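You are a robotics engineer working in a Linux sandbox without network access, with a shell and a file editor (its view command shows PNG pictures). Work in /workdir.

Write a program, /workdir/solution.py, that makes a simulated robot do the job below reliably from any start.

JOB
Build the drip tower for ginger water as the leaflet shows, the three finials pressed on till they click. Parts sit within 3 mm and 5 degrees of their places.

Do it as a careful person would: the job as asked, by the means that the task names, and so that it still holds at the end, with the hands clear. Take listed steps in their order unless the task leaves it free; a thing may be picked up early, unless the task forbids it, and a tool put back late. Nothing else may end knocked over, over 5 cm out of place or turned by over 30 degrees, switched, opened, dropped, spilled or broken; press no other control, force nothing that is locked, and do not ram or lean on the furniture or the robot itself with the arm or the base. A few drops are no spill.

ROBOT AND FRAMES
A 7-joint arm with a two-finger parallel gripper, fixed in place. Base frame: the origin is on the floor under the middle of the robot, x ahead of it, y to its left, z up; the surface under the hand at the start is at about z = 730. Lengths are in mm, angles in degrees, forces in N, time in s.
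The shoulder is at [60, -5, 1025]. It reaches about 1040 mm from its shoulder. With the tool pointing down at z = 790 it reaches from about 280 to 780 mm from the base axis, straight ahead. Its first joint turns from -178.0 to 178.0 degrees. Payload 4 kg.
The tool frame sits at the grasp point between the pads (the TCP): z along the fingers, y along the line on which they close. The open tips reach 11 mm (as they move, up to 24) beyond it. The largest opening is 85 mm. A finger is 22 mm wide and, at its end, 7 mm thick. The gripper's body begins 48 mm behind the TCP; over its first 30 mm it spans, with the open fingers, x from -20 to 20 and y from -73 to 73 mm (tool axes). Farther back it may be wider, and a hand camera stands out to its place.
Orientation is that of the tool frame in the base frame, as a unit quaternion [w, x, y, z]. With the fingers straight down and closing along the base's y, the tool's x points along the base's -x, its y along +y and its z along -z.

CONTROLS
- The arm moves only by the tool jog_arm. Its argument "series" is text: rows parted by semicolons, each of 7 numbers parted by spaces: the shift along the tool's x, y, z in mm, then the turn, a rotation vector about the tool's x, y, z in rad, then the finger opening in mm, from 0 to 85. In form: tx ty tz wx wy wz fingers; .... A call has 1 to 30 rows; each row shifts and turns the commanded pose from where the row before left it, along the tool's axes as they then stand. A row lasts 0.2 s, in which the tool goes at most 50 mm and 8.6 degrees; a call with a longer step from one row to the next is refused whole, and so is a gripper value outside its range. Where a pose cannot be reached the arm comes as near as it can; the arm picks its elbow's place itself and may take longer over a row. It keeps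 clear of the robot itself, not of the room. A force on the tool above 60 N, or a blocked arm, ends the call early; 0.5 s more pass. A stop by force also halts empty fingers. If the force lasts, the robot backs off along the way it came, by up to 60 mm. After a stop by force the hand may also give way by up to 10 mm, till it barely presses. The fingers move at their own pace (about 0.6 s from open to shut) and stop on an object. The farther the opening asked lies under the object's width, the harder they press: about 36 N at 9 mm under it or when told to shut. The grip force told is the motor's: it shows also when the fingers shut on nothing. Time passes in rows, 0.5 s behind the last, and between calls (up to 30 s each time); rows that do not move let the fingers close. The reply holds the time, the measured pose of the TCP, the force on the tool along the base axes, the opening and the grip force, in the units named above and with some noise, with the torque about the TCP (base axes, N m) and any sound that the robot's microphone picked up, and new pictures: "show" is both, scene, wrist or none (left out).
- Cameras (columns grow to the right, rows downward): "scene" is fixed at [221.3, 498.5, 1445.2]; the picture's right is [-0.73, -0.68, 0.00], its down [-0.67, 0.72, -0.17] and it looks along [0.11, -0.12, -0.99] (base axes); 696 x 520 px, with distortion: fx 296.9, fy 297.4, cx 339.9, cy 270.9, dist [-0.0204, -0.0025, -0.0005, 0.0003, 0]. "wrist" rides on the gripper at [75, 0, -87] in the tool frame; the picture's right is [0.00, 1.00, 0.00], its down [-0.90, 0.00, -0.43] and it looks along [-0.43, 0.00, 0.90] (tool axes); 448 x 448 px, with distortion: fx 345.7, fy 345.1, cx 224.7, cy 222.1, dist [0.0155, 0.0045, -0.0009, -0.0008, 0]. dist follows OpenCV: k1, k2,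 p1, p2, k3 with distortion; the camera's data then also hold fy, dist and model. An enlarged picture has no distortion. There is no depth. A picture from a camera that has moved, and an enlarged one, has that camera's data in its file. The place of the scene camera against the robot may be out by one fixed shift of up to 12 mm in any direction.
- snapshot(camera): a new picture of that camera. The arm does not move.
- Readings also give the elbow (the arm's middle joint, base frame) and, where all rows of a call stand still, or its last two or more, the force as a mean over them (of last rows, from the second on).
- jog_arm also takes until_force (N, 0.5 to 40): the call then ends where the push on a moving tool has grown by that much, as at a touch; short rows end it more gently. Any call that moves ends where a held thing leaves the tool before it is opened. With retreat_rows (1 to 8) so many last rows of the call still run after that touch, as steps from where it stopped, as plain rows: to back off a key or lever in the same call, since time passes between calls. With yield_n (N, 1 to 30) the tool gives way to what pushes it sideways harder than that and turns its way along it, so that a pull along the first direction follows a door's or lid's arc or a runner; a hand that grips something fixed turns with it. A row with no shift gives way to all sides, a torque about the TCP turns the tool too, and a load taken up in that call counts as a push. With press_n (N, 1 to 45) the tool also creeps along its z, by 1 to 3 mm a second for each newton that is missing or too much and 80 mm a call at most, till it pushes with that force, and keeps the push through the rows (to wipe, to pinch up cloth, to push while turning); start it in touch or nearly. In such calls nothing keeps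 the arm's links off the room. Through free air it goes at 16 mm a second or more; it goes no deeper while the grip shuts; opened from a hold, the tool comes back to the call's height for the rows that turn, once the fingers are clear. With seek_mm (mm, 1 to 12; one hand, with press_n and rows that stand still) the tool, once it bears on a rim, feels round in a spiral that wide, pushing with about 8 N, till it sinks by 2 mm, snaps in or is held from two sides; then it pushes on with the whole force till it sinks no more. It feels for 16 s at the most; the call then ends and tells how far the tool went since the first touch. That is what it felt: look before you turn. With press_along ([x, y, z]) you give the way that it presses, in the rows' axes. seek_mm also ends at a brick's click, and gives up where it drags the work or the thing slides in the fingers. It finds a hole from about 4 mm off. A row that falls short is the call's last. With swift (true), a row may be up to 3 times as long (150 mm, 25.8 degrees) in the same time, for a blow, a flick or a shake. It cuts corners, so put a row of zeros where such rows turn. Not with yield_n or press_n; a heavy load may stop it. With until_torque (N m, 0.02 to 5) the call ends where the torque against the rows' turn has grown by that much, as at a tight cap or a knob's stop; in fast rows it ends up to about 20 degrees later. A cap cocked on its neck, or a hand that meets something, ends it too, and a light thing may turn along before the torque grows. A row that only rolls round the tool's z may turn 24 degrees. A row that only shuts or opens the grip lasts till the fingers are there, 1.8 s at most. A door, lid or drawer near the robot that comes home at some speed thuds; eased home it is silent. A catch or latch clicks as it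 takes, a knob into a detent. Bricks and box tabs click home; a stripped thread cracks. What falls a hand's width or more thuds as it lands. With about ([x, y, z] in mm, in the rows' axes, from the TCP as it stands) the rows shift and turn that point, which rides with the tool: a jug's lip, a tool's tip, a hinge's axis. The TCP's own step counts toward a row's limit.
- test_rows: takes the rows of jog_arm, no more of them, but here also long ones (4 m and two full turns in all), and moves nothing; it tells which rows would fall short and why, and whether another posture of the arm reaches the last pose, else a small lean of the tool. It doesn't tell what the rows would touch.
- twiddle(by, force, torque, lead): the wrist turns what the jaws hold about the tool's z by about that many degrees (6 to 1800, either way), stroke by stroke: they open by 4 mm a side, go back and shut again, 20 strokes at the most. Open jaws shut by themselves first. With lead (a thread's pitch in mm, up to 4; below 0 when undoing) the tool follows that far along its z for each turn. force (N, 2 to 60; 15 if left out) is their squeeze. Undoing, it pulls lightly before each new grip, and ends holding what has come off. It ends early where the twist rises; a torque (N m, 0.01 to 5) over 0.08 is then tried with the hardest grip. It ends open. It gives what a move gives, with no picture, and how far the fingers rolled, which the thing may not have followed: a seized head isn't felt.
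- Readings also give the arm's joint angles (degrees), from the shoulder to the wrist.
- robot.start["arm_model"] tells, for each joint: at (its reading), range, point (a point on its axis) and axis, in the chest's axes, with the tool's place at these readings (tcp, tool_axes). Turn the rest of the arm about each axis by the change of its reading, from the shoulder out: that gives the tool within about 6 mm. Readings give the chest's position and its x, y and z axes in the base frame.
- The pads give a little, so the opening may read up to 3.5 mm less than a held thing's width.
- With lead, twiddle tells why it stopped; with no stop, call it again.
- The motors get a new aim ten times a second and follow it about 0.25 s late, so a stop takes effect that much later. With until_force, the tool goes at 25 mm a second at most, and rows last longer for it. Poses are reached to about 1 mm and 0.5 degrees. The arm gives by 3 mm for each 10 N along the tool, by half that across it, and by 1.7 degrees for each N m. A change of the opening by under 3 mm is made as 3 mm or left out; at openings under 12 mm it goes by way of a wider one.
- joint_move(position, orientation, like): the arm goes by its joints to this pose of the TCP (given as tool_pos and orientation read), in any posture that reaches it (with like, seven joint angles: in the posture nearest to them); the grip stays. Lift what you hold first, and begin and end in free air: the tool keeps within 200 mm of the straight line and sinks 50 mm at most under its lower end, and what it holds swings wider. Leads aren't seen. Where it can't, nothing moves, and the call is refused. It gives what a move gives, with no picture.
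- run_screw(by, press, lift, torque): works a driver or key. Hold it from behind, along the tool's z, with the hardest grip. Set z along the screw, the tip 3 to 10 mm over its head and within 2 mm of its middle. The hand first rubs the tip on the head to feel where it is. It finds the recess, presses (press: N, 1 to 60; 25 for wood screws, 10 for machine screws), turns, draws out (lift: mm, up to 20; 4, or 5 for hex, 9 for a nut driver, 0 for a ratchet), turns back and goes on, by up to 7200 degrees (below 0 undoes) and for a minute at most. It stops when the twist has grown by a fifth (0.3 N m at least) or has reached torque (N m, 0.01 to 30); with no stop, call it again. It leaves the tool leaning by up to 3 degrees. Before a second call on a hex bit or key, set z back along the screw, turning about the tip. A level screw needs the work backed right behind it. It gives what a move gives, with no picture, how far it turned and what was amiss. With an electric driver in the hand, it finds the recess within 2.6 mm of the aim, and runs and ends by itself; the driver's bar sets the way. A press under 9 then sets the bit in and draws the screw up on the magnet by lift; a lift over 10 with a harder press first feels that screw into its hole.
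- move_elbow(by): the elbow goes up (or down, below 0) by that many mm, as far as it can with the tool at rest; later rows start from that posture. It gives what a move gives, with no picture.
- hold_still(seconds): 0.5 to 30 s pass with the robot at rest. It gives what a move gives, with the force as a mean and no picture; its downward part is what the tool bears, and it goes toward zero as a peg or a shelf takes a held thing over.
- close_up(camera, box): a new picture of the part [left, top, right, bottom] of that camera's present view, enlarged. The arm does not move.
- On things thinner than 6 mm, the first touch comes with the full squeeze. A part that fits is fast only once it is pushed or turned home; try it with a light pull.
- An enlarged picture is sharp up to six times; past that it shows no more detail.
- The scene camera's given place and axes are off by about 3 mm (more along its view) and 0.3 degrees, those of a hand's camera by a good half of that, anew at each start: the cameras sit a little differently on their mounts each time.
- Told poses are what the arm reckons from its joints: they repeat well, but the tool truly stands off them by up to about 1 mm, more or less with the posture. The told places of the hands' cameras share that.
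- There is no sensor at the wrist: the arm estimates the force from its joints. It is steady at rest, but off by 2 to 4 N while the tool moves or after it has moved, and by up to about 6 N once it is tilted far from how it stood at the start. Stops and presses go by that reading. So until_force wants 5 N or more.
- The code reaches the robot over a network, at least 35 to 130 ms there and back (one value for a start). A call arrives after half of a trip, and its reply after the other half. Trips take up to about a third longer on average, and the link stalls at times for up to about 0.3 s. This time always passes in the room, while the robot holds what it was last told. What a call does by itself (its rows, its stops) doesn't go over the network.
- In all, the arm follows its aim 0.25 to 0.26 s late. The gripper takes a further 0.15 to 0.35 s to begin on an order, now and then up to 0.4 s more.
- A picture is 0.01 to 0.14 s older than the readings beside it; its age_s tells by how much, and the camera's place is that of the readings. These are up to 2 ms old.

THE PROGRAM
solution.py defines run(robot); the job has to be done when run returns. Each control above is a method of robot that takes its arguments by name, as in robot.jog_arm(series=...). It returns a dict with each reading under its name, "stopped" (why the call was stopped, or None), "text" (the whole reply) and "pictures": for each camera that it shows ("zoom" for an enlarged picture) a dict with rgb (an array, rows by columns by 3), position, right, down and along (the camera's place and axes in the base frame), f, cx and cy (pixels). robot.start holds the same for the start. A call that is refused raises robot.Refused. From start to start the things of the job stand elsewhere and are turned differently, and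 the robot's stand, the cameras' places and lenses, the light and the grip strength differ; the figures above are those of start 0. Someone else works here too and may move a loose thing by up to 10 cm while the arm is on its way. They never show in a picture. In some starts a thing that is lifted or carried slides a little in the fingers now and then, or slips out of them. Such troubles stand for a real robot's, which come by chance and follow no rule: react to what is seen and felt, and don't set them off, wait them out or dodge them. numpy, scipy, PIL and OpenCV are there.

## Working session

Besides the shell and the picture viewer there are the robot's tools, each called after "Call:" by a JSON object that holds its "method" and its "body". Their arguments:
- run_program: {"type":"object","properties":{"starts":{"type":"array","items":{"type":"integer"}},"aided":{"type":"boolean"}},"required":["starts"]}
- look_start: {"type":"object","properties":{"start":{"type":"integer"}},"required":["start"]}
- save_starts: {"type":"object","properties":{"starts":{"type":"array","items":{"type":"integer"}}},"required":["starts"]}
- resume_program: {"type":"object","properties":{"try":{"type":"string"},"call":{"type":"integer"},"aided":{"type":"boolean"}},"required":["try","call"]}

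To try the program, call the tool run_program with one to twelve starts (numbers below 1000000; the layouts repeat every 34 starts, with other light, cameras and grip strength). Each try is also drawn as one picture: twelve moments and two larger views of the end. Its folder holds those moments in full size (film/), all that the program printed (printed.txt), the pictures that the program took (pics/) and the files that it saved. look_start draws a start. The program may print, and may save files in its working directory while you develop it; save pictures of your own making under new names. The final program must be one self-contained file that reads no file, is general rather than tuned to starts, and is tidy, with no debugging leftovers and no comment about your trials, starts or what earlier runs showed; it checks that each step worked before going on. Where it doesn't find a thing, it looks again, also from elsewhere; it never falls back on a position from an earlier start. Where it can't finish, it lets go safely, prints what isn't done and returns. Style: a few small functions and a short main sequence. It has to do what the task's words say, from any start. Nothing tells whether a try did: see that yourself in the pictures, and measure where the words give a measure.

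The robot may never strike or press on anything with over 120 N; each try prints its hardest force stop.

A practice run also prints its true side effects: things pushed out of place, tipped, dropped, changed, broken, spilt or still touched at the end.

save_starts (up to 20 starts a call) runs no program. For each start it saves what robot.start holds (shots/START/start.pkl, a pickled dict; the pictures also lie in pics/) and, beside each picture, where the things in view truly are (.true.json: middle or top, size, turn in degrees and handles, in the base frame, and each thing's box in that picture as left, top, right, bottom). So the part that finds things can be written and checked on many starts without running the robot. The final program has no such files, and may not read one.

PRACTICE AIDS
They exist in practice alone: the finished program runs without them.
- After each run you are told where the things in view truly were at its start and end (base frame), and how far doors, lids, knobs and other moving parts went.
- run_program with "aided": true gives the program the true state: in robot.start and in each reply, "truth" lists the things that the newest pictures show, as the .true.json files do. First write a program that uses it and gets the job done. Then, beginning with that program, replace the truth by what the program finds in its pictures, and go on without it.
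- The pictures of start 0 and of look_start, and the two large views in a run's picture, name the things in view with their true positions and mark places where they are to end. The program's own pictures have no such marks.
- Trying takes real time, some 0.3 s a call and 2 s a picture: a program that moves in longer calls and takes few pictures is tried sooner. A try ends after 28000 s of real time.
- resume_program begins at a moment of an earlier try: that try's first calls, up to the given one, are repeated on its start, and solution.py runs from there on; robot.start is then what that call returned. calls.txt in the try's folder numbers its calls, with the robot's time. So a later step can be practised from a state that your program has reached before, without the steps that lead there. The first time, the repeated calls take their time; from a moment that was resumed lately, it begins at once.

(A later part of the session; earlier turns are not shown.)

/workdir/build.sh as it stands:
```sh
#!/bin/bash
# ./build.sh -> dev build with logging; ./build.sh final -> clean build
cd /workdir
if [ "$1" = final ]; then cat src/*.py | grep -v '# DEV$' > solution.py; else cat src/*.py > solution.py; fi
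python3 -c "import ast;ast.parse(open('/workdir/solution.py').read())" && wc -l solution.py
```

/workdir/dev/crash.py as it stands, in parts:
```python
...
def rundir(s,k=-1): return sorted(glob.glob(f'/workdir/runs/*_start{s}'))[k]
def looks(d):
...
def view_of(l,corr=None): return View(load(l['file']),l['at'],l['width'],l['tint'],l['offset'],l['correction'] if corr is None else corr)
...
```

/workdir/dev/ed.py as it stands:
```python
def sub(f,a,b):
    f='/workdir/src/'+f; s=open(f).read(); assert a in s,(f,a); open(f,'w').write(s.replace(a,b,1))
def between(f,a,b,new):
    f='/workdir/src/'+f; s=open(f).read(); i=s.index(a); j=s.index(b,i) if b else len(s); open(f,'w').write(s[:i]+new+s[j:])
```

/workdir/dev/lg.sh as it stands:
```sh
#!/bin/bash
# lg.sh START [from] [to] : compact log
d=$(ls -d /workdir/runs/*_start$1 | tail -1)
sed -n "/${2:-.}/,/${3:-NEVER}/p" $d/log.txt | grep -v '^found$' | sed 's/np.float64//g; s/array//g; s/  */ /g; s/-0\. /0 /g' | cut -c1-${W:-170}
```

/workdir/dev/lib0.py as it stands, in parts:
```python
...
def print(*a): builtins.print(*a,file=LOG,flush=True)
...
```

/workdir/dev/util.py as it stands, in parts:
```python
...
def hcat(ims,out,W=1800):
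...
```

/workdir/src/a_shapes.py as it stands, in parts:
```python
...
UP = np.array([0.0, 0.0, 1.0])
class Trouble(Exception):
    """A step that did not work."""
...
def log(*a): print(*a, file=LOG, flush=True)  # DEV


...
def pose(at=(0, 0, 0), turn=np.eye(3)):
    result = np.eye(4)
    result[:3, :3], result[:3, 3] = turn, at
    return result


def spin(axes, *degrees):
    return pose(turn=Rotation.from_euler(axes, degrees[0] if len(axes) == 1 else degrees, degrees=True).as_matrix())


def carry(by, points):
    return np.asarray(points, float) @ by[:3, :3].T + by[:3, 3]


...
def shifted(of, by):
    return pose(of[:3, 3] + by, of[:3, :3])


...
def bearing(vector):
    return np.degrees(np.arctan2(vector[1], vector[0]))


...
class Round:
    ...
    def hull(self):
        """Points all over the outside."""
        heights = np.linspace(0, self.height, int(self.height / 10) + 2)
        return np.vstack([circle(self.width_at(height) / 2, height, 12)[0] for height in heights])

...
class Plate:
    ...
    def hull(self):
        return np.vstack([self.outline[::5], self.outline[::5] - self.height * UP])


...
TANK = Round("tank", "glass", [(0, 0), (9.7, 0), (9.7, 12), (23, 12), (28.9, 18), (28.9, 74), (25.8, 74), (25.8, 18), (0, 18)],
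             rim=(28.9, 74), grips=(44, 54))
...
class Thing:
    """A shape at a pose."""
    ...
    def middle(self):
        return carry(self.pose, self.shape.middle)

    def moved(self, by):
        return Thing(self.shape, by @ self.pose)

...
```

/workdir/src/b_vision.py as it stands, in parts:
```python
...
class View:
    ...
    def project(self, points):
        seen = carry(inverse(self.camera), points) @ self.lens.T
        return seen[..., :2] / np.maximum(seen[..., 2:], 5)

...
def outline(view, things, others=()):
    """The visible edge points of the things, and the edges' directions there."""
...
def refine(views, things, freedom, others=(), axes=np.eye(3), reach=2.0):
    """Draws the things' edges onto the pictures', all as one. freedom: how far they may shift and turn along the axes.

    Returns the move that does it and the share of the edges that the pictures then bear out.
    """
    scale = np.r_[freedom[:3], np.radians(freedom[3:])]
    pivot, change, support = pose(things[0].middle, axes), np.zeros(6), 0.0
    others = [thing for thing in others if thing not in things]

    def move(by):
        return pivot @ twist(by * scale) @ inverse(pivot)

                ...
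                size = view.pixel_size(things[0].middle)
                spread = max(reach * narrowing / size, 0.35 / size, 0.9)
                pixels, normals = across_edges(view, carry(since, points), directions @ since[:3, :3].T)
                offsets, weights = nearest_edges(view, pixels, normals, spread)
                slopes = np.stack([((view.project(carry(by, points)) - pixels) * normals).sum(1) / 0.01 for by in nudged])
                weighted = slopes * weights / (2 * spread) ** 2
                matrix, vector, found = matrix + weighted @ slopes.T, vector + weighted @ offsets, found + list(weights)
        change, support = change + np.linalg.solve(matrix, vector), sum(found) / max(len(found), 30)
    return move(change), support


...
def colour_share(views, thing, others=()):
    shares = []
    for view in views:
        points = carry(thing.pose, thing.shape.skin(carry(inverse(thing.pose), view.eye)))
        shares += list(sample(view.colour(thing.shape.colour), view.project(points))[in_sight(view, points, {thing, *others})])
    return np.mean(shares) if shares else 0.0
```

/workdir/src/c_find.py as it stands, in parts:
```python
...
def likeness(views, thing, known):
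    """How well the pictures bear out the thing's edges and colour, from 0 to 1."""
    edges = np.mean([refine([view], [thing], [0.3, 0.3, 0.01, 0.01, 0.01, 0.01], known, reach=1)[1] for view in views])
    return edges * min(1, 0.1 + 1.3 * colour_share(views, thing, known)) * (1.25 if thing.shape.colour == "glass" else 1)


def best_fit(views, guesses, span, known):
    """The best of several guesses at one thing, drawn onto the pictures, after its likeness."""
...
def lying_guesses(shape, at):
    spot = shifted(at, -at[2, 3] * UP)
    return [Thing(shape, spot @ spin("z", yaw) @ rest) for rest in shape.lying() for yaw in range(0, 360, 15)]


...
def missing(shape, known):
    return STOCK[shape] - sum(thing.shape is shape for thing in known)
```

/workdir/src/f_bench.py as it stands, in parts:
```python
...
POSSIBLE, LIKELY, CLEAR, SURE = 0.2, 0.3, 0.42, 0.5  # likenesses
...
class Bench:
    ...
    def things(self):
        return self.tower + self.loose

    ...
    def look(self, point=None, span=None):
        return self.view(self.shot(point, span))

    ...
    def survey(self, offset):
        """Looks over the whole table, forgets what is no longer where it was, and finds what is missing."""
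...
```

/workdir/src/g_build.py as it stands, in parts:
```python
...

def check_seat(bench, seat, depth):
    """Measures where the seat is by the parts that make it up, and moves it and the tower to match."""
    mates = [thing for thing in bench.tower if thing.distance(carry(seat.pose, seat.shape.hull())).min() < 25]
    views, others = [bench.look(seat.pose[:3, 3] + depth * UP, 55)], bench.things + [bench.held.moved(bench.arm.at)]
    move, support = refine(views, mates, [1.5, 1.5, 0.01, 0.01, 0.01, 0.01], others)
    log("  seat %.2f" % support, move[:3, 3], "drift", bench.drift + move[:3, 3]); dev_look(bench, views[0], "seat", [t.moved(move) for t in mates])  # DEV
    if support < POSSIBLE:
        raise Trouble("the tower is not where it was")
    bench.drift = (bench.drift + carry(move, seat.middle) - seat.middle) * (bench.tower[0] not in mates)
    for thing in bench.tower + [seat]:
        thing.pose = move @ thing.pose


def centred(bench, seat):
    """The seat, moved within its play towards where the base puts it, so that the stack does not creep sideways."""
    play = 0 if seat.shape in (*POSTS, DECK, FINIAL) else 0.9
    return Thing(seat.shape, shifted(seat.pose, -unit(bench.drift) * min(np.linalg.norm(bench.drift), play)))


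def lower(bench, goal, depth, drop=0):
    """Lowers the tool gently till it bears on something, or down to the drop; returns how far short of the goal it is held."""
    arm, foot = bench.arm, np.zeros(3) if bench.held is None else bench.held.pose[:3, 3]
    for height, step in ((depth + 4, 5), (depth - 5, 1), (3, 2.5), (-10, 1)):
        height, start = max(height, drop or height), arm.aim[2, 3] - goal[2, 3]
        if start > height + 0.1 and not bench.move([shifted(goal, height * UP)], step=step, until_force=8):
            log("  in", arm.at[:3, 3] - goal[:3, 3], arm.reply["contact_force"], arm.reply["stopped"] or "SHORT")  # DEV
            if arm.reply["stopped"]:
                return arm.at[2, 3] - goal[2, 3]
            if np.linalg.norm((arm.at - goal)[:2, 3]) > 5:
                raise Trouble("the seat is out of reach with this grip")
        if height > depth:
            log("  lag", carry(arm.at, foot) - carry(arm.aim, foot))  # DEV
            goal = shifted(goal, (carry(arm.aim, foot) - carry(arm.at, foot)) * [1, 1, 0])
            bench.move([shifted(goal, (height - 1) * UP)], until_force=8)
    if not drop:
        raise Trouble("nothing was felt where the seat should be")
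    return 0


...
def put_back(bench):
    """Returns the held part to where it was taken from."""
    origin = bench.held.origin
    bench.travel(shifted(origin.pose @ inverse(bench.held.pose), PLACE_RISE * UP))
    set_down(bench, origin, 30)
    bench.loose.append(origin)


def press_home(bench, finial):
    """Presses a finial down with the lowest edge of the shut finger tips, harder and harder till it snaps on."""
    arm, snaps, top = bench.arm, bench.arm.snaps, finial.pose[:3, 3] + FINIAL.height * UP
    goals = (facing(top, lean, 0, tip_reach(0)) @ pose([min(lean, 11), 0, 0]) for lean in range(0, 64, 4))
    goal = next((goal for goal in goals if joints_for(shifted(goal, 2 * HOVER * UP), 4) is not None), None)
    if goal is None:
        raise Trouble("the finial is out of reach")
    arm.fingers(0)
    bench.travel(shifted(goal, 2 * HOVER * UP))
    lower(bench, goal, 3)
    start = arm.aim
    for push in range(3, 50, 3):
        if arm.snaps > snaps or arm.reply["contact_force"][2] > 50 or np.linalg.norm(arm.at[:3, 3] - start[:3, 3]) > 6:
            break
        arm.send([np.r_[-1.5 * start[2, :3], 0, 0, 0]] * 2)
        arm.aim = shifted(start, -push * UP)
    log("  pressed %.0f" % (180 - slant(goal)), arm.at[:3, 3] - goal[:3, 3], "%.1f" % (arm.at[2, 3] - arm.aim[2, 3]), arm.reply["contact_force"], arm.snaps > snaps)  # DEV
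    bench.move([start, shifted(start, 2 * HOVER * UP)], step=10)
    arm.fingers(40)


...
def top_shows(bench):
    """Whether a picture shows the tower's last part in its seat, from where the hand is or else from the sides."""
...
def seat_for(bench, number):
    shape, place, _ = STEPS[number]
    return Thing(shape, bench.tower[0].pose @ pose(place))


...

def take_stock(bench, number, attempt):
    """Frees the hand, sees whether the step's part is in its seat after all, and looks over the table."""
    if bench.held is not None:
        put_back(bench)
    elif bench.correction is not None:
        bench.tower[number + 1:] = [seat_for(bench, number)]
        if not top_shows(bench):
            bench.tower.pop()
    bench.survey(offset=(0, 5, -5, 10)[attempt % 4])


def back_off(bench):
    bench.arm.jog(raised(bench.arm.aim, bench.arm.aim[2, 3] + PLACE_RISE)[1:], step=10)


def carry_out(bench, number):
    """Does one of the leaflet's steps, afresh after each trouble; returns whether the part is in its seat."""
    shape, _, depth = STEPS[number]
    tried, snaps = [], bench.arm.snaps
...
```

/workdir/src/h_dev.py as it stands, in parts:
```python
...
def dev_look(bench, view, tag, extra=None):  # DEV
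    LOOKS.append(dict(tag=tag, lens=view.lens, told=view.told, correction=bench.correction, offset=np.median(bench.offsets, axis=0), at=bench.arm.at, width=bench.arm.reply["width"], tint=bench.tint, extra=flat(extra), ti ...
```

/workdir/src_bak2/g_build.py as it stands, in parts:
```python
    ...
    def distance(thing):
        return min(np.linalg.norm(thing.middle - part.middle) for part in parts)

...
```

Call:
{"method": "run_program", "body": {"starts": [1,8,17,18,26,33]}}

```text
start 1: the program ran to its end; ended at 1105 s after 706 calls; force stops 0; side effects: none; picture: runs/026_start1/film.png
truly, at the start (base frame, mm): tower base middle [448.0, 193.0, 741.0], turned 69.0 degrees; pale post middle [414.0, 519.0, 811.0], turned -87.0 degrees; dark post middle [476.0, 522.0, 814.0], turned -87.0 degrees; pale post middle [417.0, 469.0, 811.0], turned -87.0 degrees; dark post middle [479.0, 473.0, 814.0], turned -87.0 degrees; pale post middle [420.0, 419.0, 811.0], turned -87.0 degrees; dark post middle [482.0, 423.0, 814.0], turned -87.0 degrees; tower deck middle [679.0, 616.0, 744.0], turned -25.0 degrees; tower deck middle [631.0, 398.0, 748.0], turned -92.0 degrees; ginger basket middle [649.0, 224.0, 747.0], turned -84.0 degrees; cumin basket middle [403.0, -264.0, 743.0], turned -132.0 degrees; lemon peel basket middle [664.0, -233.0, 743.0], turned -85.0 degrees; carafe middle [820.0, -132.0, 761.0], turned 9.0 degrees; drip funnel middle [475.0, 626.0, 758.0], turned 96.0 degrees; filter disc middle [683.0, -40.0, 738.0], turned -12.0 degrees; drip valve middle [465.0, 37.0, 754.0], turned -140.0 degrees
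truly, at the end (base frame, mm): tower base middle [449.0, 193.0, 741.0], turned 69.0 degrees; pale post middle [407.0, 209.0, 799.0], turned -122.0 degrees; dark post middle [510.0, 225.0, 921.0], turned -109.0 degrees; pale post middle [509.0, 225.0, 799.0], turned -122.0 degrees; dark post middle [407.0, 209.0, 921.0], turned -108.0 degrees; tower deck middle [448.0, 193.0, 977.0], turned 69.0 degrees; tower deck middle [448.0, 193.0, 843.0], turned 69.0 degrees; ginger basket middle [463.0, 187.0, 888.0], turned -75.0 degrees; cumin basket middle [463.0, 188.0, 912.0], turned -63.0 degrees; carafe middle [463.0, 188.0, 779.0], turned 79.0 degrees; drip funnel middle [463.0, 188.0, 849.0], turned 61.0 degrees; drip valve middle [461.0, 188.0, 979.0], turned -116.0 degrees; water tank middle [462.0, 187.0, 1026.0], turned 54.0 degrees; tank lid middle [463.0, 188.0, 1071.0], turned 36.0 degrees; finial middle [407.0, 209.0, 994.0], turned -177.0 degrees; finial middle [472.0, 129.0, 994.0], turned -163.0 degrees
The drip tower is built.

start 8: the program ran to its end; ended at 2694 s after 1525 calls; force stops 0; side effects: none; picture: runs/026_start8/film.png
truly, at the start (base frame, mm): tower base middle [515.0, 312.0, 741.0], turned 31.0 degrees; pale post middle [178.0, 524.0, 811.0], turned -43.0 degrees; dark post middle [220.0, 569.0, 814.0], turned -43.0 degrees; pale post middle [215.0, 490.0, 811.0], turned -43.0 degrees; dark post middle [257.0, 535.0, 814.0], turned -43.0 degrees; pale post middle [252.0, 456.0, 811.0], turned -43.0 degrees; dark post middle [294.0, 501.0, 814.0], turned -43.0 degrees; tower deck middle [398.0, 718.0, 742.0], turned 84.0 degrees; tower deck middle [487.0, 546.0, 748.0], turned -147.0 degrees; ginger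 basket middle [714.0, -54.0, 747.0], turned 166.0 degrees; cumin basket middle [803.0, -9.0, 743.0], turned 10.0 degrees; lemon peel basket middle [835.0, 293.0, 743.0], turned 92.0 degrees; carafe middle [759.0, 112.0, 761.0], turned 119.0 degrees; drip funnel middle [202.0, 347.0, 758.0], turned 119.0 degrees; filter disc middle [711.0, 268.0, 738.0], turned -136.0 degrees; drip valve middle [651.0, 428.0, 754.0], turned 164.0 degrees
truly, at the end (base frame, mm): tower base middle [515.0, 312.0, 741.0], turned 31.0 degrees; pale post middle [492.0, 351.0, 799.0], turned -101.0 degrees; dark post middle [493.0, 351.0, 921.0], turned -101.0 degrees; pale post middle [495.0, 247.0, 799.0], turned -101.0 degrees; dark post middle [495.0, 247.0, 921.0], turned -101.0 degrees; pale post middle [584.0, 301.0, 799.0], turned -71.0 degrees; dark post middle [584.0, 301.0, 921.0], turned -71.0 degrees; tower deck middle [516.0, 312.0, 977.0], turned 31.0 degrees; tower deck middle [516.0, 312.0, 843.0], turned 31.0 degrees; ginger basket middle [523.0, 299.0, 888.0], turned -163.0 degrees; cumin basket middle [524.0, 300.0, 912.0], turned 41.0 degrees; carafe middle [525.0, 300.0, 779.0], turned 135.0 degrees; drip funnel middle [524.0, 300.0, 849.0], turned 75.0 degrees; filter disc middle [676.0, 311.0, 738.0], turned -134.0 degrees; drip valve middle [524.0, 299.0, 979.0], turned 165.0 degrees; water tank middle [649.0, 126.0, 758.0], turned 18.0 degrees
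Trouble: the filter disc is not where it was.
Trouble: the filter disc does not show in its seat.
Trouble: no tank is to be seen.
Trouble: no tank is to be seen.
Trouble: no tank is to be seen.
Trouble: no tank is to be seen.
Trouble: no tank is to be seen.
Trouble: no tank is to be seen.
Trouble: no tank is to be seen.
Trouble: no tank is to be seen.
Not done: the tank and the 1 parts after it are not in place.

start 17: the program ran to its end; ended at 1585 s after 988 calls; force stops 0; side effects: none; picture: runs/026_start17/film.png
truly, at the start (base frame, mm): tower base middle [809.0, 94.0, 741.0], turned -142.0 degrees; pale post middle [179.0, 393.0, 811.0], turned -44.0 degrees; dark post middle [222.0, 438.0, 814.0], turned -44.0 degrees; pale post middle [214.0, 358.0, 811.0], turned -44.0 degrees; dark post middle [258.0, 403.0, 814.0], turned -44.0 degrees; pale post middle [250.0, 323.0, 811.0], turned -44.0 degrees; dark post middle [294.0, 368.0, 814.0], turned -44.0 degrees; tower deck middle [276.0, 598.0, 743.0], turned -57.0 degrees; tower deck middle [448.0, 439.0, 748.0], turned 50.0 degrees; ginger basket middle [643.0, 30.0, 747.0], turned 140.0 degrees; cumin basket middle [440.0, 128.0, 743.0], turned -141.0 degrees; lemon peel basket middle [822.0, -99.0, 743.0], turned -170.0 degrees; carafe middle [319.0, 154.0, 761.0], turned -63.0 degrees; drip funnel middle [133.0, 448.0, 758.0], turned 45.0 degrees; filter disc middle [688.0, -125.0, 738.0], turned -69.0 degrees; drip valve middle [608.0, 298.0, 754.0], turned -145.0 degrees
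truly, at the end (base frame, mm): tower base middle [809.0, 94.0, 741.0], turned -142.0 degrees; pale post middle [741.0, 98.0, 800.0], turned -111.0 degrees; dark post middle [741.0, 98.0, 921.0], turned -111.0 degrees; pale post middle [823.0, 161.0, 799.0], turned -111.0 degrees; dark post middle [823.0, 161.0, 921.0], turned -126.0 degrees; dark post middle [837.0, 58.0, 921.0], turned -106.0 degrees; tower deck middle [809.0, 94.0, 843.0], turned -143.0 degrees; tower deck middle [809.0, 94.0, 977.0], turned -142.0 degrees; ginger basket middle [800.0, 106.0, 888.0], turned 147.0 degrees; cumin basket middle [800.0, 106.0, 912.0], turned 166.0 degrees; lemon peel basket middle [800.0, 106.0, 932.0], turned -162.0 degrees; carafe middle [800.0, 106.0, 779.0], turned -161.0 degrees; drip funnel middle [800.0, 106.0, 849.0], turned -7.0 degrees; drip valve middle [608.0, 298.0, 754.0], turned -145.0 degrees; water tank middle [487.0, 21.0, 766.0], turned 157.0 degrees; tank lid middle [561.0, 193.0, 744.0], turned -136.0 degrees
Trouble: nothing was felt where the seat should be.
Trouble: nothing was felt where the seat should be.
Trouble: nothing was felt where the seat should be.
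Trouble: nothing was felt where the seat should be.
Trouble: nothing was felt where the seat should be.
Trouble: nothing was felt where the seat should be.
Trouble: nothing was felt where the seat should be.
Trouble: nothing was felt where the seat should be.
Not done: the finial and the 5 parts after it are not in place; only 0 of the finials clicked.

start 18: the program ran to its end; ended at 1917 s after 1245 calls; force stops 0; side effects: none; picture: runs/026_start18/film.png
truly, at the start (base frame, mm): tower base middle [699.0, 174.0, 741.0], turned 133.0 degrees; pale post middle [279.0, 228.0, 811.0], turned -28.0 degrees; dark post middle [308.0, 282.0, 814.0], turned -28.0 degrees; pale post middle [323.0, 204.0, 811.0], turned -28.0 degrees; dark post middle [352.0, 259.0, 814.0], turned -28.0 degrees; pale post middle [367.0, 180.0, 811.0], turned -28.0 degrees; dark post middle [396.0, 235.0, 814.0], turned -28.0 degrees; tower deck middle [419.0, 500.0, 748.0], turned -174.0 degrees; tower deck middle [546.0, 372.0, 748.0], turned 44.0 degrees; ginger basket middle [492.0, -10.0, 747.0], turned 91.0 degrees; cumin basket middle [913.0, -74.0, 743.0], turned 107.0 degrees; lemon peel basket middle [700.0, -244.0, 743.0], turned -110.0 degrees; carafe middle [591.0, -116.0, 761.0], turned 148.0 degrees; drip funnel middle [187.0, 327.0, 758.0], turned 154.0 degrees; filter disc middle [836.0, -137.0, 738.0], turned -60.0 degrees; drip valve middle [228.0, 422.0, 754.0], turned 64.0 degrees
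truly, at the end (base frame, mm): tower base middle [699.0, 174.0, 741.0], turned 133.0 degrees; pale post middle [697.0, 242.0, 799.0], turned -45.0 degrees; dark post middle [697.0, 243.0, 921.0], turned -60.0 degrees; pale post middle [666.0, 143.0, 799.0], turned -31.0 degrees; dark post middle [666.0, 143.0, 921.0], turned -30.0 degrees; tower deck middle [699.0, 174.0, 843.0], turned 133.0 degrees; tower deck middle [700.0, 174.0, 977.0], turned 133.0 degrees; ginger basket middle [710.0, 183.0, 888.0], turned 104.0 degrees; cumin basket middle [710.0, 183.0, 912.0], turned 30.0 degrees; lemon peel basket middle [711.0, 184.0, 932.0], turned -82.0 degrees; carafe middle [711.0, 184.0, 779.0], turned 176.0 degrees; drip funnel middle [710.0, 184.0, 849.0], turned 92.0 degrees; drip valve middle [711.0, 183.0, 979.0], turned -13.0 degrees; water tank middle [711.0, 183.0, 1026.0], turned 79.0 degrees; tank lid middle [710.0, 184.0, 1071.0], turned -140.0 degrees; finial middle [697.0, 243.0, 994.0], turned 145.0 degrees
Trouble: the tower is not where it was.
Trouble: nothing was felt where the seat should be.
Trouble: nothing was felt where the seat should be.
Trouble: nothing was felt where the seat should be.
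Trouble: nothing was felt where the seat should be.
Trouble: nothing was felt where the seat should be.
Trouble: nothing was felt where the seat should be.
Trouble: nothing was felt where the seat should be.
The drip tower is built.

start 26: the program ran to its end; ended at 1225 s after 747 calls; force stops 0; side effects: none; picture: runs/026_start26/film.png
truly, at the start (base frame, mm): tower base middle [456.0, 253.0, 741.0], turned -134.0 degrees; pale post middle [164.0, 369.0, 811.0], turned -47.0 degrees; dark post middle [209.0, 412.0, 814.0], turned -47.0 degrees; pale post middle [198.0, 333.0, 811.0], turned -47.0 degrees; dark post middle [243.0, 376.0, 814.0], turned -47.0 degrees; pale post middle [233.0, 297.0, 811.0], turned -47.0 degrees; dark post middle [278.0, 339.0, 814.0], turned -47.0 degrees; tower deck middle [77.0, 494.0, 736.0], turned 33.0 degrees; tower deck middle [337.0, 618.0, 748.0], turned -45.0 degrees; ginger basket middle [549.0, 24.0, 747.0], turned -50.0 degrees; cumin basket middle [450.0, 14.0, 743.0], turned -140.0 degrees; lemon peel basket middle [674.0, -42.0, 743.0], turned -10.0 degrees; carafe middle [644.0, -145.0, 761.0], turned 53.0 degrees; drip funnel middle [394.0, 107.0, 758.0], turned -35.0 degrees; filter disc middle [803.0, -130.0, 738.0], turned -70.0 degrees; drip valve middle [184.0, 257.0, 749.0], turned 72.0 degrees
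truly, at the end (base frame, mm): tower base middle [456.0, 253.0, 741.0], turned -134.0 degrees; pale post middle [460.0, 321.0, 799.0], turned -90.0 degrees; dark post middle [460.0, 322.0, 921.0], turned -105.0 degrees; pale post middle [388.0, 246.0, 799.0], turned -76.0 degrees; dark post middle [389.0, 246.0, 921.0], turned -75.0 degrees; tower deck middle [457.0, 253.0, 843.0], turned -134.0 degrees; tower deck middle [457.0, 253.0, 977.0], turned -134.0 degrees; ginger basket middle [446.0, 263.0, 888.0], turned -19.0 degrees; cumin basket middle [445.0, 263.0, 912.0], turned -108.0 degrees; lemon peel basket middle [445.0, 263.0, 932.0], turned 22.0 degrees; carafe middle [703.0, -209.0, 761.0], turned 50.0 degrees; drip funnel middle [446.0, 263.0, 849.0], turned -19.0 degrees; drip valve middle [446.0, 263.0, 979.0], turned -149.0 degrees; water tank middle [446.0, 263.0, 1026.0], turned 77.0 degrees; tank lid middle [446.0, 263.0, 1071.0], turned 52.0 degrees; finial middle [489.0, 222.0, 994.0], turned -55.0 degrees
Trouble: the carafe is not where it was.
The drip tower is built.

start 33: the program ran to its end; ended at 1365 s after 898 calls; force stops 0; side effects: none; picture: runs/026_start33/film.png
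truly, at the start (base frame, mm): tower base middle [423.0, 281.0, 741.0], turned -167.0 degrees; pale post middle [189.0, 479.0, 811.0], turned -45.0 degrees; dark post middle [233.0, 523.0, 814.0], turned -45.0 degrees; pale post middle [225.0, 444.0, 811.0], turned -45.0 degrees; dark post middle [269.0, 488.0, 814.0], turned -45.0 degrees; pale post middle [260.0, 409.0, 811.0], turned -45.0 degrees; dark post middle [304.0, 453.0, 814.0], turned -45.0 degrees; tower deck middle [500.0, 715.0, 736.0], turned 125.0 degrees; tower deck middle [552.0, 439.0, 736.0], turned -39.0 degrees; ginger basket middle [860.0, -9.0, 747.0], turned -9.0 degrees; cumin basket middle [692.0, 98.0, 743.0], turned -179.0 degrees; lemon peel basket middle [885.0, 192.0, 743.0], turned -88.0 degrees; carafe middle [534.0, 126.0, 761.0], turned 82.0 degrees; drip funnel middle [255.0, 325.0, 758.0], turned 138.0 degrees; filter disc middle [732.0, 17.0, 738.0], turned 43.0 degrees; drip valve middle [205.0, 618.0, 754.0], turned 112.0 degrees
truly, at the end (base frame, mm): tower base middle [423.0, 281.0, 741.0], turned -167.0 degrees; pale post middle [464.0, 337.0, 799.0], turned -92.0 degrees; dark post middle [464.0, 337.0, 921.0], turned -92.0 degrees; pale post middle [363.0, 313.0, 799.0], turned -62.0 degrees; dark post middle [363.0, 313.0, 921.0], turned -62.0 degrees; tower deck middle [423.0, 281.0, 977.0], turned -167.0 degrees; tower deck middle [423.0, 281.0, 843.0], turned -167.0 degrees; ginger basket middle [420.0, 295.0, 888.0], turned -161.0 degrees; cumin basket middle [419.0, 296.0, 912.0], turned -154.0 degrees; lemon peel basket middle [419.0, 295.0, 932.0], turned 58.0 degrees; carafe middle [421.0, 296.0, 779.0], turned 110.0 degrees; drip funnel middle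 [420.0, 295.0, 849.0], turned 121.0 degrees; drip valve middle [419.0, 296.0, 979.0], turned 79.0 degrees; water tank middle [420.0, 296.0, 1026.0], turned -69.0 degrees; tank lid middle [420.0, 296.0, 1071.0], turned -121.0 degrees; finial middle [434.0, 238.0, 994.0], turned 179.0 degrees
Trouble: the ginger basket is not where it was.
Trouble: the tower is not where it was.
Trouble: the tower is not where it was.
The drip tower is built.
```

```bash
cd /workdir/dev; ./lg.sh 17 '== finial' | grep -v '^found\|identify\|sight' | head -30; echo; ./lg.sh 18 '== finial' '== valve' | grep -v '^found\|identify\|sight\|placed' | head -50
```

```text
== finial 718.3
plan cost 5.6
pick finial [598.8 -29.1 741. ] tilt 32 lean 32 [ 4.9 0. 31.1]
 width 20.7 22 [ 0.3 0.7 -0.6]
 hold #2 0.98 0.98 0.97 0.93 [-0.2 0.2 -0.1] [0 0 -0.] foot [-0.2 0.2 -0.1] w 20.7
 hold #2 0.87 0.87 0.86 0.87 [ 0. -0.3 -0.1] [0. 0. 0.] foot [ 0. -0.3 -0.1] w 20.7
 seat 0.99 [-0.4 -0.5 0 ] drift [-0.2 -0.3 0. ]
 lag [-0.3 0 -0.5]
 in [0.4 0.4 1.8] [-1.7, 0.1, 0.9] stopped in row 10: the force on the tool changed by as much as was asked; the commanded pose now lies on the row's line, as far along a
 lag [0.1 0.2 0.7]
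 in [1.1 0.1 1.4] [-1.8, 1.2, 10.0] SHORT
TROUBLE nothing was felt where the seat should be 771.0 [ 836.5 57.7 1032.4]
 placed 0.00 [0. 0. 0.] t0.0 c0.00
 placed 0.70 [ 1.2 -0.1 0.8] t0.5 c0.96
 placed 0.80 [0.8 1.2 1. ] t0.6 c1.00
 placed 0.78 [1.4 0.5 0.8] t0.6 c0.96
 lag [ 0.2 0.2 -0.3]
 in [ 0.6 -0.1 1.3] [-1.4, 0.1, 9.4] SHORT
TROUBLE nothing was felt where the seat should be 886.0 [ 835.9 57.5 1032.3]
 placed 0.00 [0. 0. 0.] t0.0 c0.00
 placed 0.70 [ 1.2 -0.4 0.9] t0.5 c0.97
 placed 0.80 [0.6 1.1 0.9] t0.6 c0.99
 placed 0.79 [1.1 0.5 0.7] t0.7 c0.98
 lag [0.3 0.4 0.6]
 in [ 0.2 0 1.4] [-1.9, 1.2, 10.6] SHORT
TROUBLE nothing was felt where the seat should be 998.5 [ 835.4 57.4 1032.4]
 placed 0.00 [0. 0. 0.] t0.0 c0.00
 placed 0.67 [ 1.1 -0.3 0.8] t0.5 c0.96
 placed 0.79 [0.8 1.3 1.1] t0.6 c0.99
 placed 0.77 [1.1 0.3 0.7] t0.7 c0.99

== finial 806.2
plan cost 0.4
pick finial [733.1 -46.6 741. ] tilt 0 lean 0 [0 0. 30.8]
 width 20.7 22 [-0.2 -0.1 1.1]
 hold #2 0.90 0.90 0.86 0.86 [-0.1 -0.2 -0.1] [0. 0. 0.] foot [-0.1 -0.2 -0.1] w 20.7
 hold #2 0.90 0.90 0.84 0.84 [ 0. 0.1 -0.1] [0 0. -0.] foot [ 0. 0.1 -0.1] w 20.7
 seat 0.59 [-0.4 0.4 0 ] drift [-0.3 0.7 0 ]
 lag [-0.3 0.5 -0.3]
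 in [-0.3 0.7 1.5] [-0.9, 0.2, 2.0] stopped in row 10: the force on the tool changed by as much as was asked; the commanded pose now lies on the row's line, as far along 
 lag [-0.1 0.3 -0.3]
 in [0. 0. 1.3] [-0.6, -1.4, 3.7] stopped in row 8: the force on the tool changed by as much as was asked; the commanded pose now lies on the row's line, as far along as 
 HEARD snap 861.0
 pressed 0 [ 0.4 0.1 0 ] 13.7 [-1.1, -1.7, 20.2] True
== finial 864.4
plan cost 3.7
pick finial [523.3 70.6 741. ] tilt 24 lean 24 [ 2.2 0. 31.6]
 width 20.7 22 [0 -0.4 0.1]
 hold #2 0.94 0.94 0.88 0.79 [ 0.3 -0.1 0.1] [0. 0. 0.] foot [ 0.3 -0.1 0.1] w 20.7
 hold #3 0.88 0.88 0.79 0.86 [ 0.6 0.1 -0.8] [0 0. -0.] foot [ 0.7 0.1 -0.8] w 20.7
 seat 0.62 [-0.5 -0.5 0. ] drift [-0.8 0.2 0. ]
 lag [ 0.2 -0.2 -0.4]
 in [0.4 0.3 2.5] [-0.8, -1.2, 0.3] stopped in row 12: the force on the tool changed by as much as was asked; the commanded pose now lies on the row's line, as far along 
 lag [ 0.5 0.3 -0.2]
 in [1. 0.3 0.9] [-0.8, 0.1, 11.2] SHORT
TROUBLE nothing was felt where the seat should be 916.0 [ 768.9 166.7 1031.9]
 lag [ 0.4 -0.7 0.8]
 in [ 1.8 0 1.2] [0.2, -0.8, 10.4] SHORT
TROUBLE nothing was felt where the seat should be 1021.8 [ 769.8 167.4 1032.2]
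 lag [0. 0.3 0. ]
 in [1. 0.2 1. ] [-1.0, -1.6, 10.4] SHORT
TROUBLE nothing was felt where the seat should be 1120.5 [ 769.4 166.6 1032. ]
 lag [0.1 0.2 0.4]
 in [1. 0.4 0.9] [-1.4, 0.7, 11.3] SHORT
TROUBLE nothing was felt where the seat should be 1227.0 [ 769.3 166.9 1031.9]
 lag [ 0. -0.1 -0.2]
 in [1.3 0.1 0.9] [-1.7, -0.2, 11.4] SHORT
TROUBLE nothing was felt where the seat should be 1347.5 [ 769.7 166.9 1031.9]
 lag [ 0. 0.5 -0.1]
 in [1.5 0.4 1.1] [0.1, -1.5, 10.4] SHORT
TROUBLE nothing was felt where the seat should be 1487.6 [ 769.9 166.6 1032.1]
 lag [0.1 0. 0.6]
 in [1.5 0.2 0.9] [-2.5, -2.7, 9.5] SHORT
TROUBLE nothing was felt where the seat should be 1606.1 [ 769.8 166.9 1031.9]
 lag [ 0.2 -0.1 0.1]
 in [0.7 0.2 1.5] [-0.4, -0.8, 2.9] stopped in row 9: the force on the tool changed by as much as was asked; the commanded pose now lies on the row's line, as far along a
 HEARD snap 1718.2
 pressed 20 [ 2.1 0.6 -0.4] 25.1 [-2.4, 0.0, 24.9] True
== finial 1721.8
plan cost 3.0
pick finial [630.1 93.8 741. ] tilt 16 lean 16 [-1.3 0. 31.2]
```

```bash
cd /workdir/dev && for s in 18 33; do ./lg.sh $s | grep -B7 'TROUBLE the tower' | grep -v sight; done; for s in 1 8 17 18 26 33; do ./lg.sh $s | grep 'pressed\|HEARD' | tr '\n' ';'; echo; done
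```

```text
 width 53.1 54 [ 0.7 -0.3 0.1]
 hold #0 0.78 0.78 [ 0.3 -0.2 -0.3] [ 0. 0 0.] foot [ 0.3 -0.2 -0.3] w 53.1
 hold #0 0.74 0.74 [-0.1 0.1 -0.5] [-0.1 -0.9 -0.1] foot [-0.2 0.1 -0.6] w 53.1
 seat 0.00 [0. 0. 0.] drift [-0.1 0.5 0. ]
TROUBLE the tower is not where it was 437.5 [707.1 183. 963.9]
 width 53.5 54 [ 0.1 0.3 -1. ]
 hold #0 0.73 0.73 [0. 0.5 0.2] [ 0. -0.1 0. ] foot [0. 0.5 0.2] w 53.5
 hold #0 0.68 0.68 [ 0. 0.2 -1. ] [ 0.1 -0.5 0. ] foot [-0.1 0.2 -1. ] w 53.5
 seat 0.00 [0. 0. 0.] drift [-0.2 -0.8 0. ]
TROUBLE the tower is not where it was 609.0 [416.4 292.5 982.9]
--
 width 53.5 54 [ 0.9 0. -0.9]
 hold #0 0.76 0.76 [0.3 0. 0.1] [0 0.2 0 ] foot [0.4 0. 0.1] w 53.5
 hold #0 0.67 0.67 [ 0.3 0.3 -0.5] [ 0. -0.9 0. ] foot [ 0.1 0.3 -0.6] w 53.5
 seat 0.00 [0. 0. 0.] drift [-0.2 -0.8 0. ]
TROUBLE the tower is not where it was 755.7 [416.3 291.9 983.1]
 HEARD snap 860.1; pressed 0 [1.7 1.3 0.1] 10.6 [0.0, -2.7, 21.5] True; HEARD snap 915.7; pressed 0 [1. 0.7 0.2] 7.6 [-0.1, -1.3, 17.4] True; HEARD snap 966.5; pressed 0 [0.4 0.5 0.6] 0.0 [0.5, -0.9, 2.7] True;
 HEARD snap 1091.1; pressed 0 [ 0.7 1.2 -0.3] 13.4 [-0.8, 0.7, 18.4] True; HEARD snap 1140.6; pressed 0 [ 0.6 -0.1 0.4] 0.0 [-0.7, 0.3, -0.7] True; HEARD snap 1196.6; pressed 0 [ 0.4 0. -0.3] 13.4 [-0.2, 0.9, 17.1] True;

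 HEARD snap 861.0; pressed 0 [ 0.4 0.1 0 ] 13.7 [-1.1, -1.7, 20.2] True; HEARD snap 1718.2; pressed 20 [ 2.1 0.6 -0.4] 25.1 [-2.4, 0.0, 24.9] True; HEARD snap 1790.4; pressed 12 [1.2 0.1 0. ] 13.5 [-0.9, -0.8, 17.3] True;
 HEARD snap 891.8; pressed 0 [ 1.8 1.3 -0.1] 16.2 [-1.3, -1.5, 27.8] True; HEARD snap 946.9; pressed 0 [1.2 1.1 0.1] 16.3 [-1.3, -1.6, 27.1] True; HEARD snap 1010.0; pressed 0 [ 1.6 1.2 -0.1] 13.1 [-1.4, -2.8, 26.1] True;
 HEARD snap 1119.0; pressed 0 [ 0.7 0.3 -0.1] 7.6 [-0.2, 0.3, 16.6] True; HEARD snap 1176.3; pressed 0 [ 0.8 1.2 -0.5] 13.3 [-2.4, -0.9, 22.8] True; HEARD snap 1229.1; pressed 0 [ 0.3 0.7 0 ] 7.7 [-0.7, -1.1, 16.7] True;
```

```bash
cd /workdir && python3 - <<'P'
import glob,re,collections
S=collections.defaultdict(list); H=collections.defaultdict(list); PR=collections.Counter(); SE=collections.defaultdict(list)
for d in sorted(glob.glob('runs/026_start*')):
    for blk in open(d+'/log.txt').read().split('== ')[1:]:
        name=' '.join(blk.split('\n')[0].split()[:-1])
        m=re.findall(r'placed (\S+)',blk)
        if m: S[name].append('/'.join(x[2:] for x in m[:4]))
        H[name]+=re.findall(r'hold #(\d)',blk)
        SE[name]+=[x[2:] for x in re.findall(r'seat (\d\S+) ',blk)]
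        if name!='finial': PR[name]+=max(0,len(re.findall(r'  in \[',blk))-1)
for k in S: print(k,'placed',' '.join(S[k]),'| hold',''.join(H[k]),'| extra probes',PR[k],'| seat',' '.join(SE[k]))
P
cd dev; ./lg.sh 8 '== tank' | grep -v sight | head -12 | cut -c1-200; ./lg.sh 8 | grep -B3 -A12 'TROUBLE the filter disc is not' | cut -c1-140
```

```text
carafe placed 78 70 82 36/38/38/35 73 73 | hold 2222222222 | extra probes 0 | seat 50 47 45 46 44
pale post placed 70 72 67 72 69 68 71 74 67 73 68 69 73 66 73 76 72 69 | hold 22222222222222222222222202222222322222 | extra probes 2 | seat 69 61 77 81 74 48 60 63 50 62 53 56 50 80 57 54 62 62
deck placed 71 48 72 67 71 68 67 70 38 39 67 69 | hold 00030000300000000000000001 | extra probes 1 | seat 
funnel placed 75 72 73 71 73 73 | hold 000000000000 | extra probes 0 | seat 63 41 57 28 54 54
filter disc placed 80 82 83 79 56 00/35/32/29 | hold 0000000000 | extra probes 0 | seat 66 66 72 67 67 5.6
ginger basket placed 80 67 76 80 03/03/02/82 79 | hold 000000000000 | extra probes 0 | seat 62 65 71 64 63 61
cumin basket placed 82 72 84 80 79 83 | hold 00000000000000 | extra probes 1 | seat 64 64 00 68 62 60 61
lemon peel basket placed 79 66 78 77 75 71 | hold 0000000000000000 | extra probes 2 | seat 70 67 67 62 00 00 59 64
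dark post placed 55 79 55 67 68 63 48 75 68 51 54 52 47 41 49 38 56 41 | hold 222222222222222222222222222222222222 | extra probes 0 | seat 58 66 70 87 83 52 54 71 67 56 49 52 51 62 42 60 49 62
finial placed 75 80 81 00/70/80/78 81 44/00/86/72 83 84 78 74 84 76 69 76 80 81 | hold 22220222222322232222232222223222 | extra probes 0 | seat 64 56 63 99 59 62 68 51 58 62 45 57 64 52 55 55
valve placed 60 58 54 59 56 | hold 000000000000 | extra probes 1 | seat 52 69 23 39 68
tank placed 69 74 62 68 01/09/01/06 | hold 22222222 | extra probes 0 | seat 45 40 44 46
lid placed 22/72/69/65 81 70 08/67/68/66 | hold 00000000 | extra probes 0 | seat 53 63 54 56
== tank 1236.7
TROUBLE no tank is to be seen 1236.7 [ 520.7 297. 1084.4]
 placed 0.01 [-0.3 -0.3 -0.5] t0.5 c0.00
 placed 0.09 [-0.5 -0.4 -1.1] t1.1 c0.32
 placed 0.01 [0.7 0.1 0.9] t0.5 c0.00
 placed 0.06 [-0.6 0.9 -1.4] t0.1 c0.18
 identify ring [626.1 225.8 739. ] ring 0.39 [625. 225. 739.] t0| tank 0.16 [626. 226. 767.] t0| ring 0.20 [604. 219. 759.] t95| tank 0.19 [616. 207. 765.] t42|
 identify ring [638. 234. 759.] ring 0.40 [625. 226. 739.] t0| tank 0.16 [626. 225. 767.] t0| ring 0.13 [625. 225. 759.] t90| tank 0.17 [621. 226. 763.] t40|
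 identify ring [626. 238. 759.] ring 0.39 [625. 225. 739.] t0| tank 0.15 [626. 226. 767.] t0| ring 0.18 [605. 217. 759.] t95| tank 0.20 [605. 228. 765.] t42|
 identify ring [672. 318. 759.] ring 0.05 [682. 311. 739.] t0| tank 0.21 [673. 310. 767.] t0| ring 0.07 [661. 307. 759.] t89| tank 0.24 [659. 304. 763.] t45|
 identify tank [626. 226. 758.9] ring 0.34 [625. 226. 739.] t0| tank 0.14 [626. 226. 767.] t0| ring 0.17 [605. 217. 759.] t95| tank 0.18 [608. 216. 763.] t40|
 identify tank [652. 118. 758.9] ring 0.03 [653. 116. 739.] t0| tank 0.16 [650. 120. 767.] t0| ring 0.10 [634. 111. 758.] t94| tank 0.41 [649. 125. 759.] t90|
pick filter disc [711.4 267.9 738.5] tilt 16 lean 16 [ 1.4 0. 34.4]
 sight 0.83 [-1.5 -0.1 0. ] t0.0
 sight 0.13 [ 3. -0.7 0. ] t0.0
TROUBLE the filter disc is not where it was 392.0 [708.7 267.7 782.9]
 placed 0.00 [0. 0. 0.] t0.0 c0.00
 placed 0.35 [0.8 0.5 1.3] t0.3 c0.67
 placed 0.32 [0.9 1.6 1.5] t0.3 c0.77
 placed 0.29 [0.4 0.9 1.3] t0.5 c0.61
found finial 0.54 [735. 34. 730.]|
 identify cumin basket [804.4 -9.3 743. ] cumin basket 0.74 [803. -9. 743.] t0| tank 0.30 [806. -7. 767.] t0|
 identify tank [652. 118. 758.9] tank 0.17 [650. 120. 767.] t0| tank 0.40 [649. 125. 759.] t90|
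 identify tank [674. 312. 758.9] tank 0.17 [673. 310. 767.] t0| tank 0.19 [660. 302. 764.] t43|
 identify tank [562. 744. 758.9] tank 0.09 [564. 753. 767.] t0| tank 0.20 [571. 725. 759.] t93|
 placed 0.23 [1.2 0.5 1.2] t0.6 c0.43
 placed 0.32 [0.9 1.6 1.3] t0.3 c0.78
 placed 0.29 [0.3 0.8 1.2] t0.3 c0.60
```

```bash
cd /workdir/dev && cat > t22.py <<'P'
from crash import *
L=[l for l in looks(rundir(8)) if l['tag']=='identify' and np.linalg.norm(l['extra'].middle[:2]-(652,118))<20][:3]
V=[view_of(l) for l in L]; known=L[0]['tower']+L[0]['loose']; g=L[0]['extra']
at = pose(g.middle) @ spin("z", bearing(g.pose[:, 2]))
sc,th=best_fit(V,lying_guesses(TANK,at),20,known); print(sc,th.middle,th.pose[:3,2].round(2).tolist())
for v in V: print('edges %.2f colour %.2f'%(refine([v],[th],[0.3,0.3,.01,.01,.01,.01],known,reach=1)[1],colour_share([v],th,known)))
ims=[]
from PIL import ImageDraw
for v in V:
    S=540; im=Image.fromarray((255*(v.rgb/255)**0.8).clip(0,255).astype('u1')).resize((S,S),Image.LANCZOS); D=ImageDraw.Draw(im); k=S/v.rgb.shape[1]
    for x,y in (v.project(outline(v,[th])[0])[::2]+.5)*k-.5: D.point([x,y],fill=(255,0,0))
    ims.append(im)
hcat(ims,'../v/a.png',1640)
P
python3 t22.py
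```

```text
0.4001223301495943 [648.5 125.1 759. ] [0.33, -0.95, -0.0]
edges 0.29 colour 1.00
edges 0.31 colour 1.00
edges 0.36 colour 1.00
```

View /workdir/v/a.png

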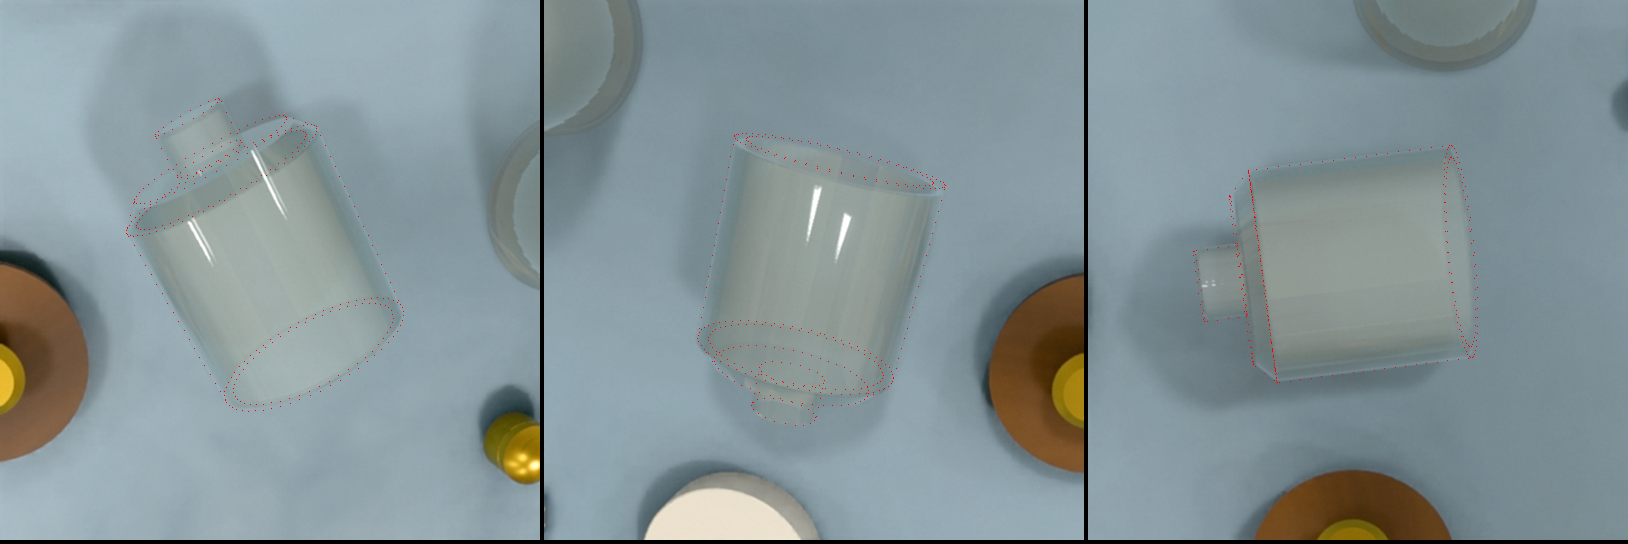

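```bash
cd /workdir/dev && python3 - <<'P'
from ed import *
sub('b_vision.py','''    return move(change), support
''','''    return move(change), support * (1.5 if things[0].shape.colour == "glass" else 1)
''')
sub('b_vision.py','''    Returns the move that does it and the share of the edges that the pictures then bear out.''','''    Returns the move that does it and the share of the edges that the pictures then bear out; the faint edges of glass count more.''')
sub('c_find.py',''' * (1.25 if thing.shape.colour == "glass" else 1)''','')
between('g_build.py','def check_seat','def centred','''def check_seat(bench, seat, depth):
    """Measures where the seat is by the parts that make it up, or by the whole tower if they are hidden, and moves both to match."""
    near = [thing for thing in bench.tower if thing.distance(carry(seat.pose, seat.shape.hull())).min() < 25]
    for mates, span in ((near, 55), (bench.tower, 120)):
        view, others = bench.look(seat.pose[:3, 3] + depth * UP, span), bench.things + [bench.held.moved(bench.arm.at)]
        move, support = refine([view], mates, [1.5, 1.5, 0.01, 0.01, 0.01, 0.01], others)
        log("  seat %.2f" % support, move[:3, 3], "drift", bench.drift + move[:3, 3]); dev_look(bench, view, "seat", [t.moved(move) for t in mates])  # DEV
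        if support > POSSIBLE:
            bench.drift = (bench.drift + carry(move, seat.middle) - seat.middle) * (bench.tower[0] not in near)
            for thing in bench.tower + [seat]:
                thing.pose = move @ thing.pose
            return
    raise Trouble("the tower is not where it was")


''')
between('g_build.py','    for height, step in ((depth + 4, 5)','        if height > depth:','''    for height, step in ((depth + 4, 5), (depth - 5, 1), (3, 2.5), (-20, 1)):
        height, start = max(height, drop or height), arm.aim[2, 3] - goal[2, 3]
        if start > height + 0.1 and not bench.move([shifted(goal, height * UP)], step=step, until_force=8):
            log("  in", arm.at[:3, 3] - goal[:3, 3], arm.reply["contact_force"], "" if arm.reply["stopped"] else "SHORT")  # DEV
            if np.linalg.norm((arm.at - goal)[:2, 3]) > 7:
                raise Trouble("the hand does not get over the seat")
            return arm.at[2, 3] - goal[2, 3]
''')
sub('g_build.py','for push in range(3, 50, 3):','for push in range(3, 61, 3):')
between('g_build.py','def take_stock','def back_off','''def take_stock(bench, number, attempt):
    """Frees the hand and looks over the table. A part let go at its seat counts as set if it shows there and nowhere else."""
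    at_seat = len(bench.tower) > number + 1
    if bench.held is not None:
        put_back(bench)
    elif bench.tower and not at_seat:
        at_seat = np.linalg.norm((bench.arm.at[:3, 3] - seat_for(bench, number).middle)[:2]) < 50
    if at_seat:
        seat = seat_for(bench, number)
        bench.tower[number + 1:] = [Thing(copy(seat.shape), seat.pose)]  # in the hand's way, yet still searched for
    bench.survey(offset=(0, 5, -5, 10)[attempt % 4])
    if at_seat:
        absent, bench.tower[-1].shape = missing(seat.shape, bench.things), seat.shape
        if not (absent and top_shows(bench)):
            bench.tower.pop()


''')
P
cd /workdir && ./build.sh
```

```text
1480 solution.py
```

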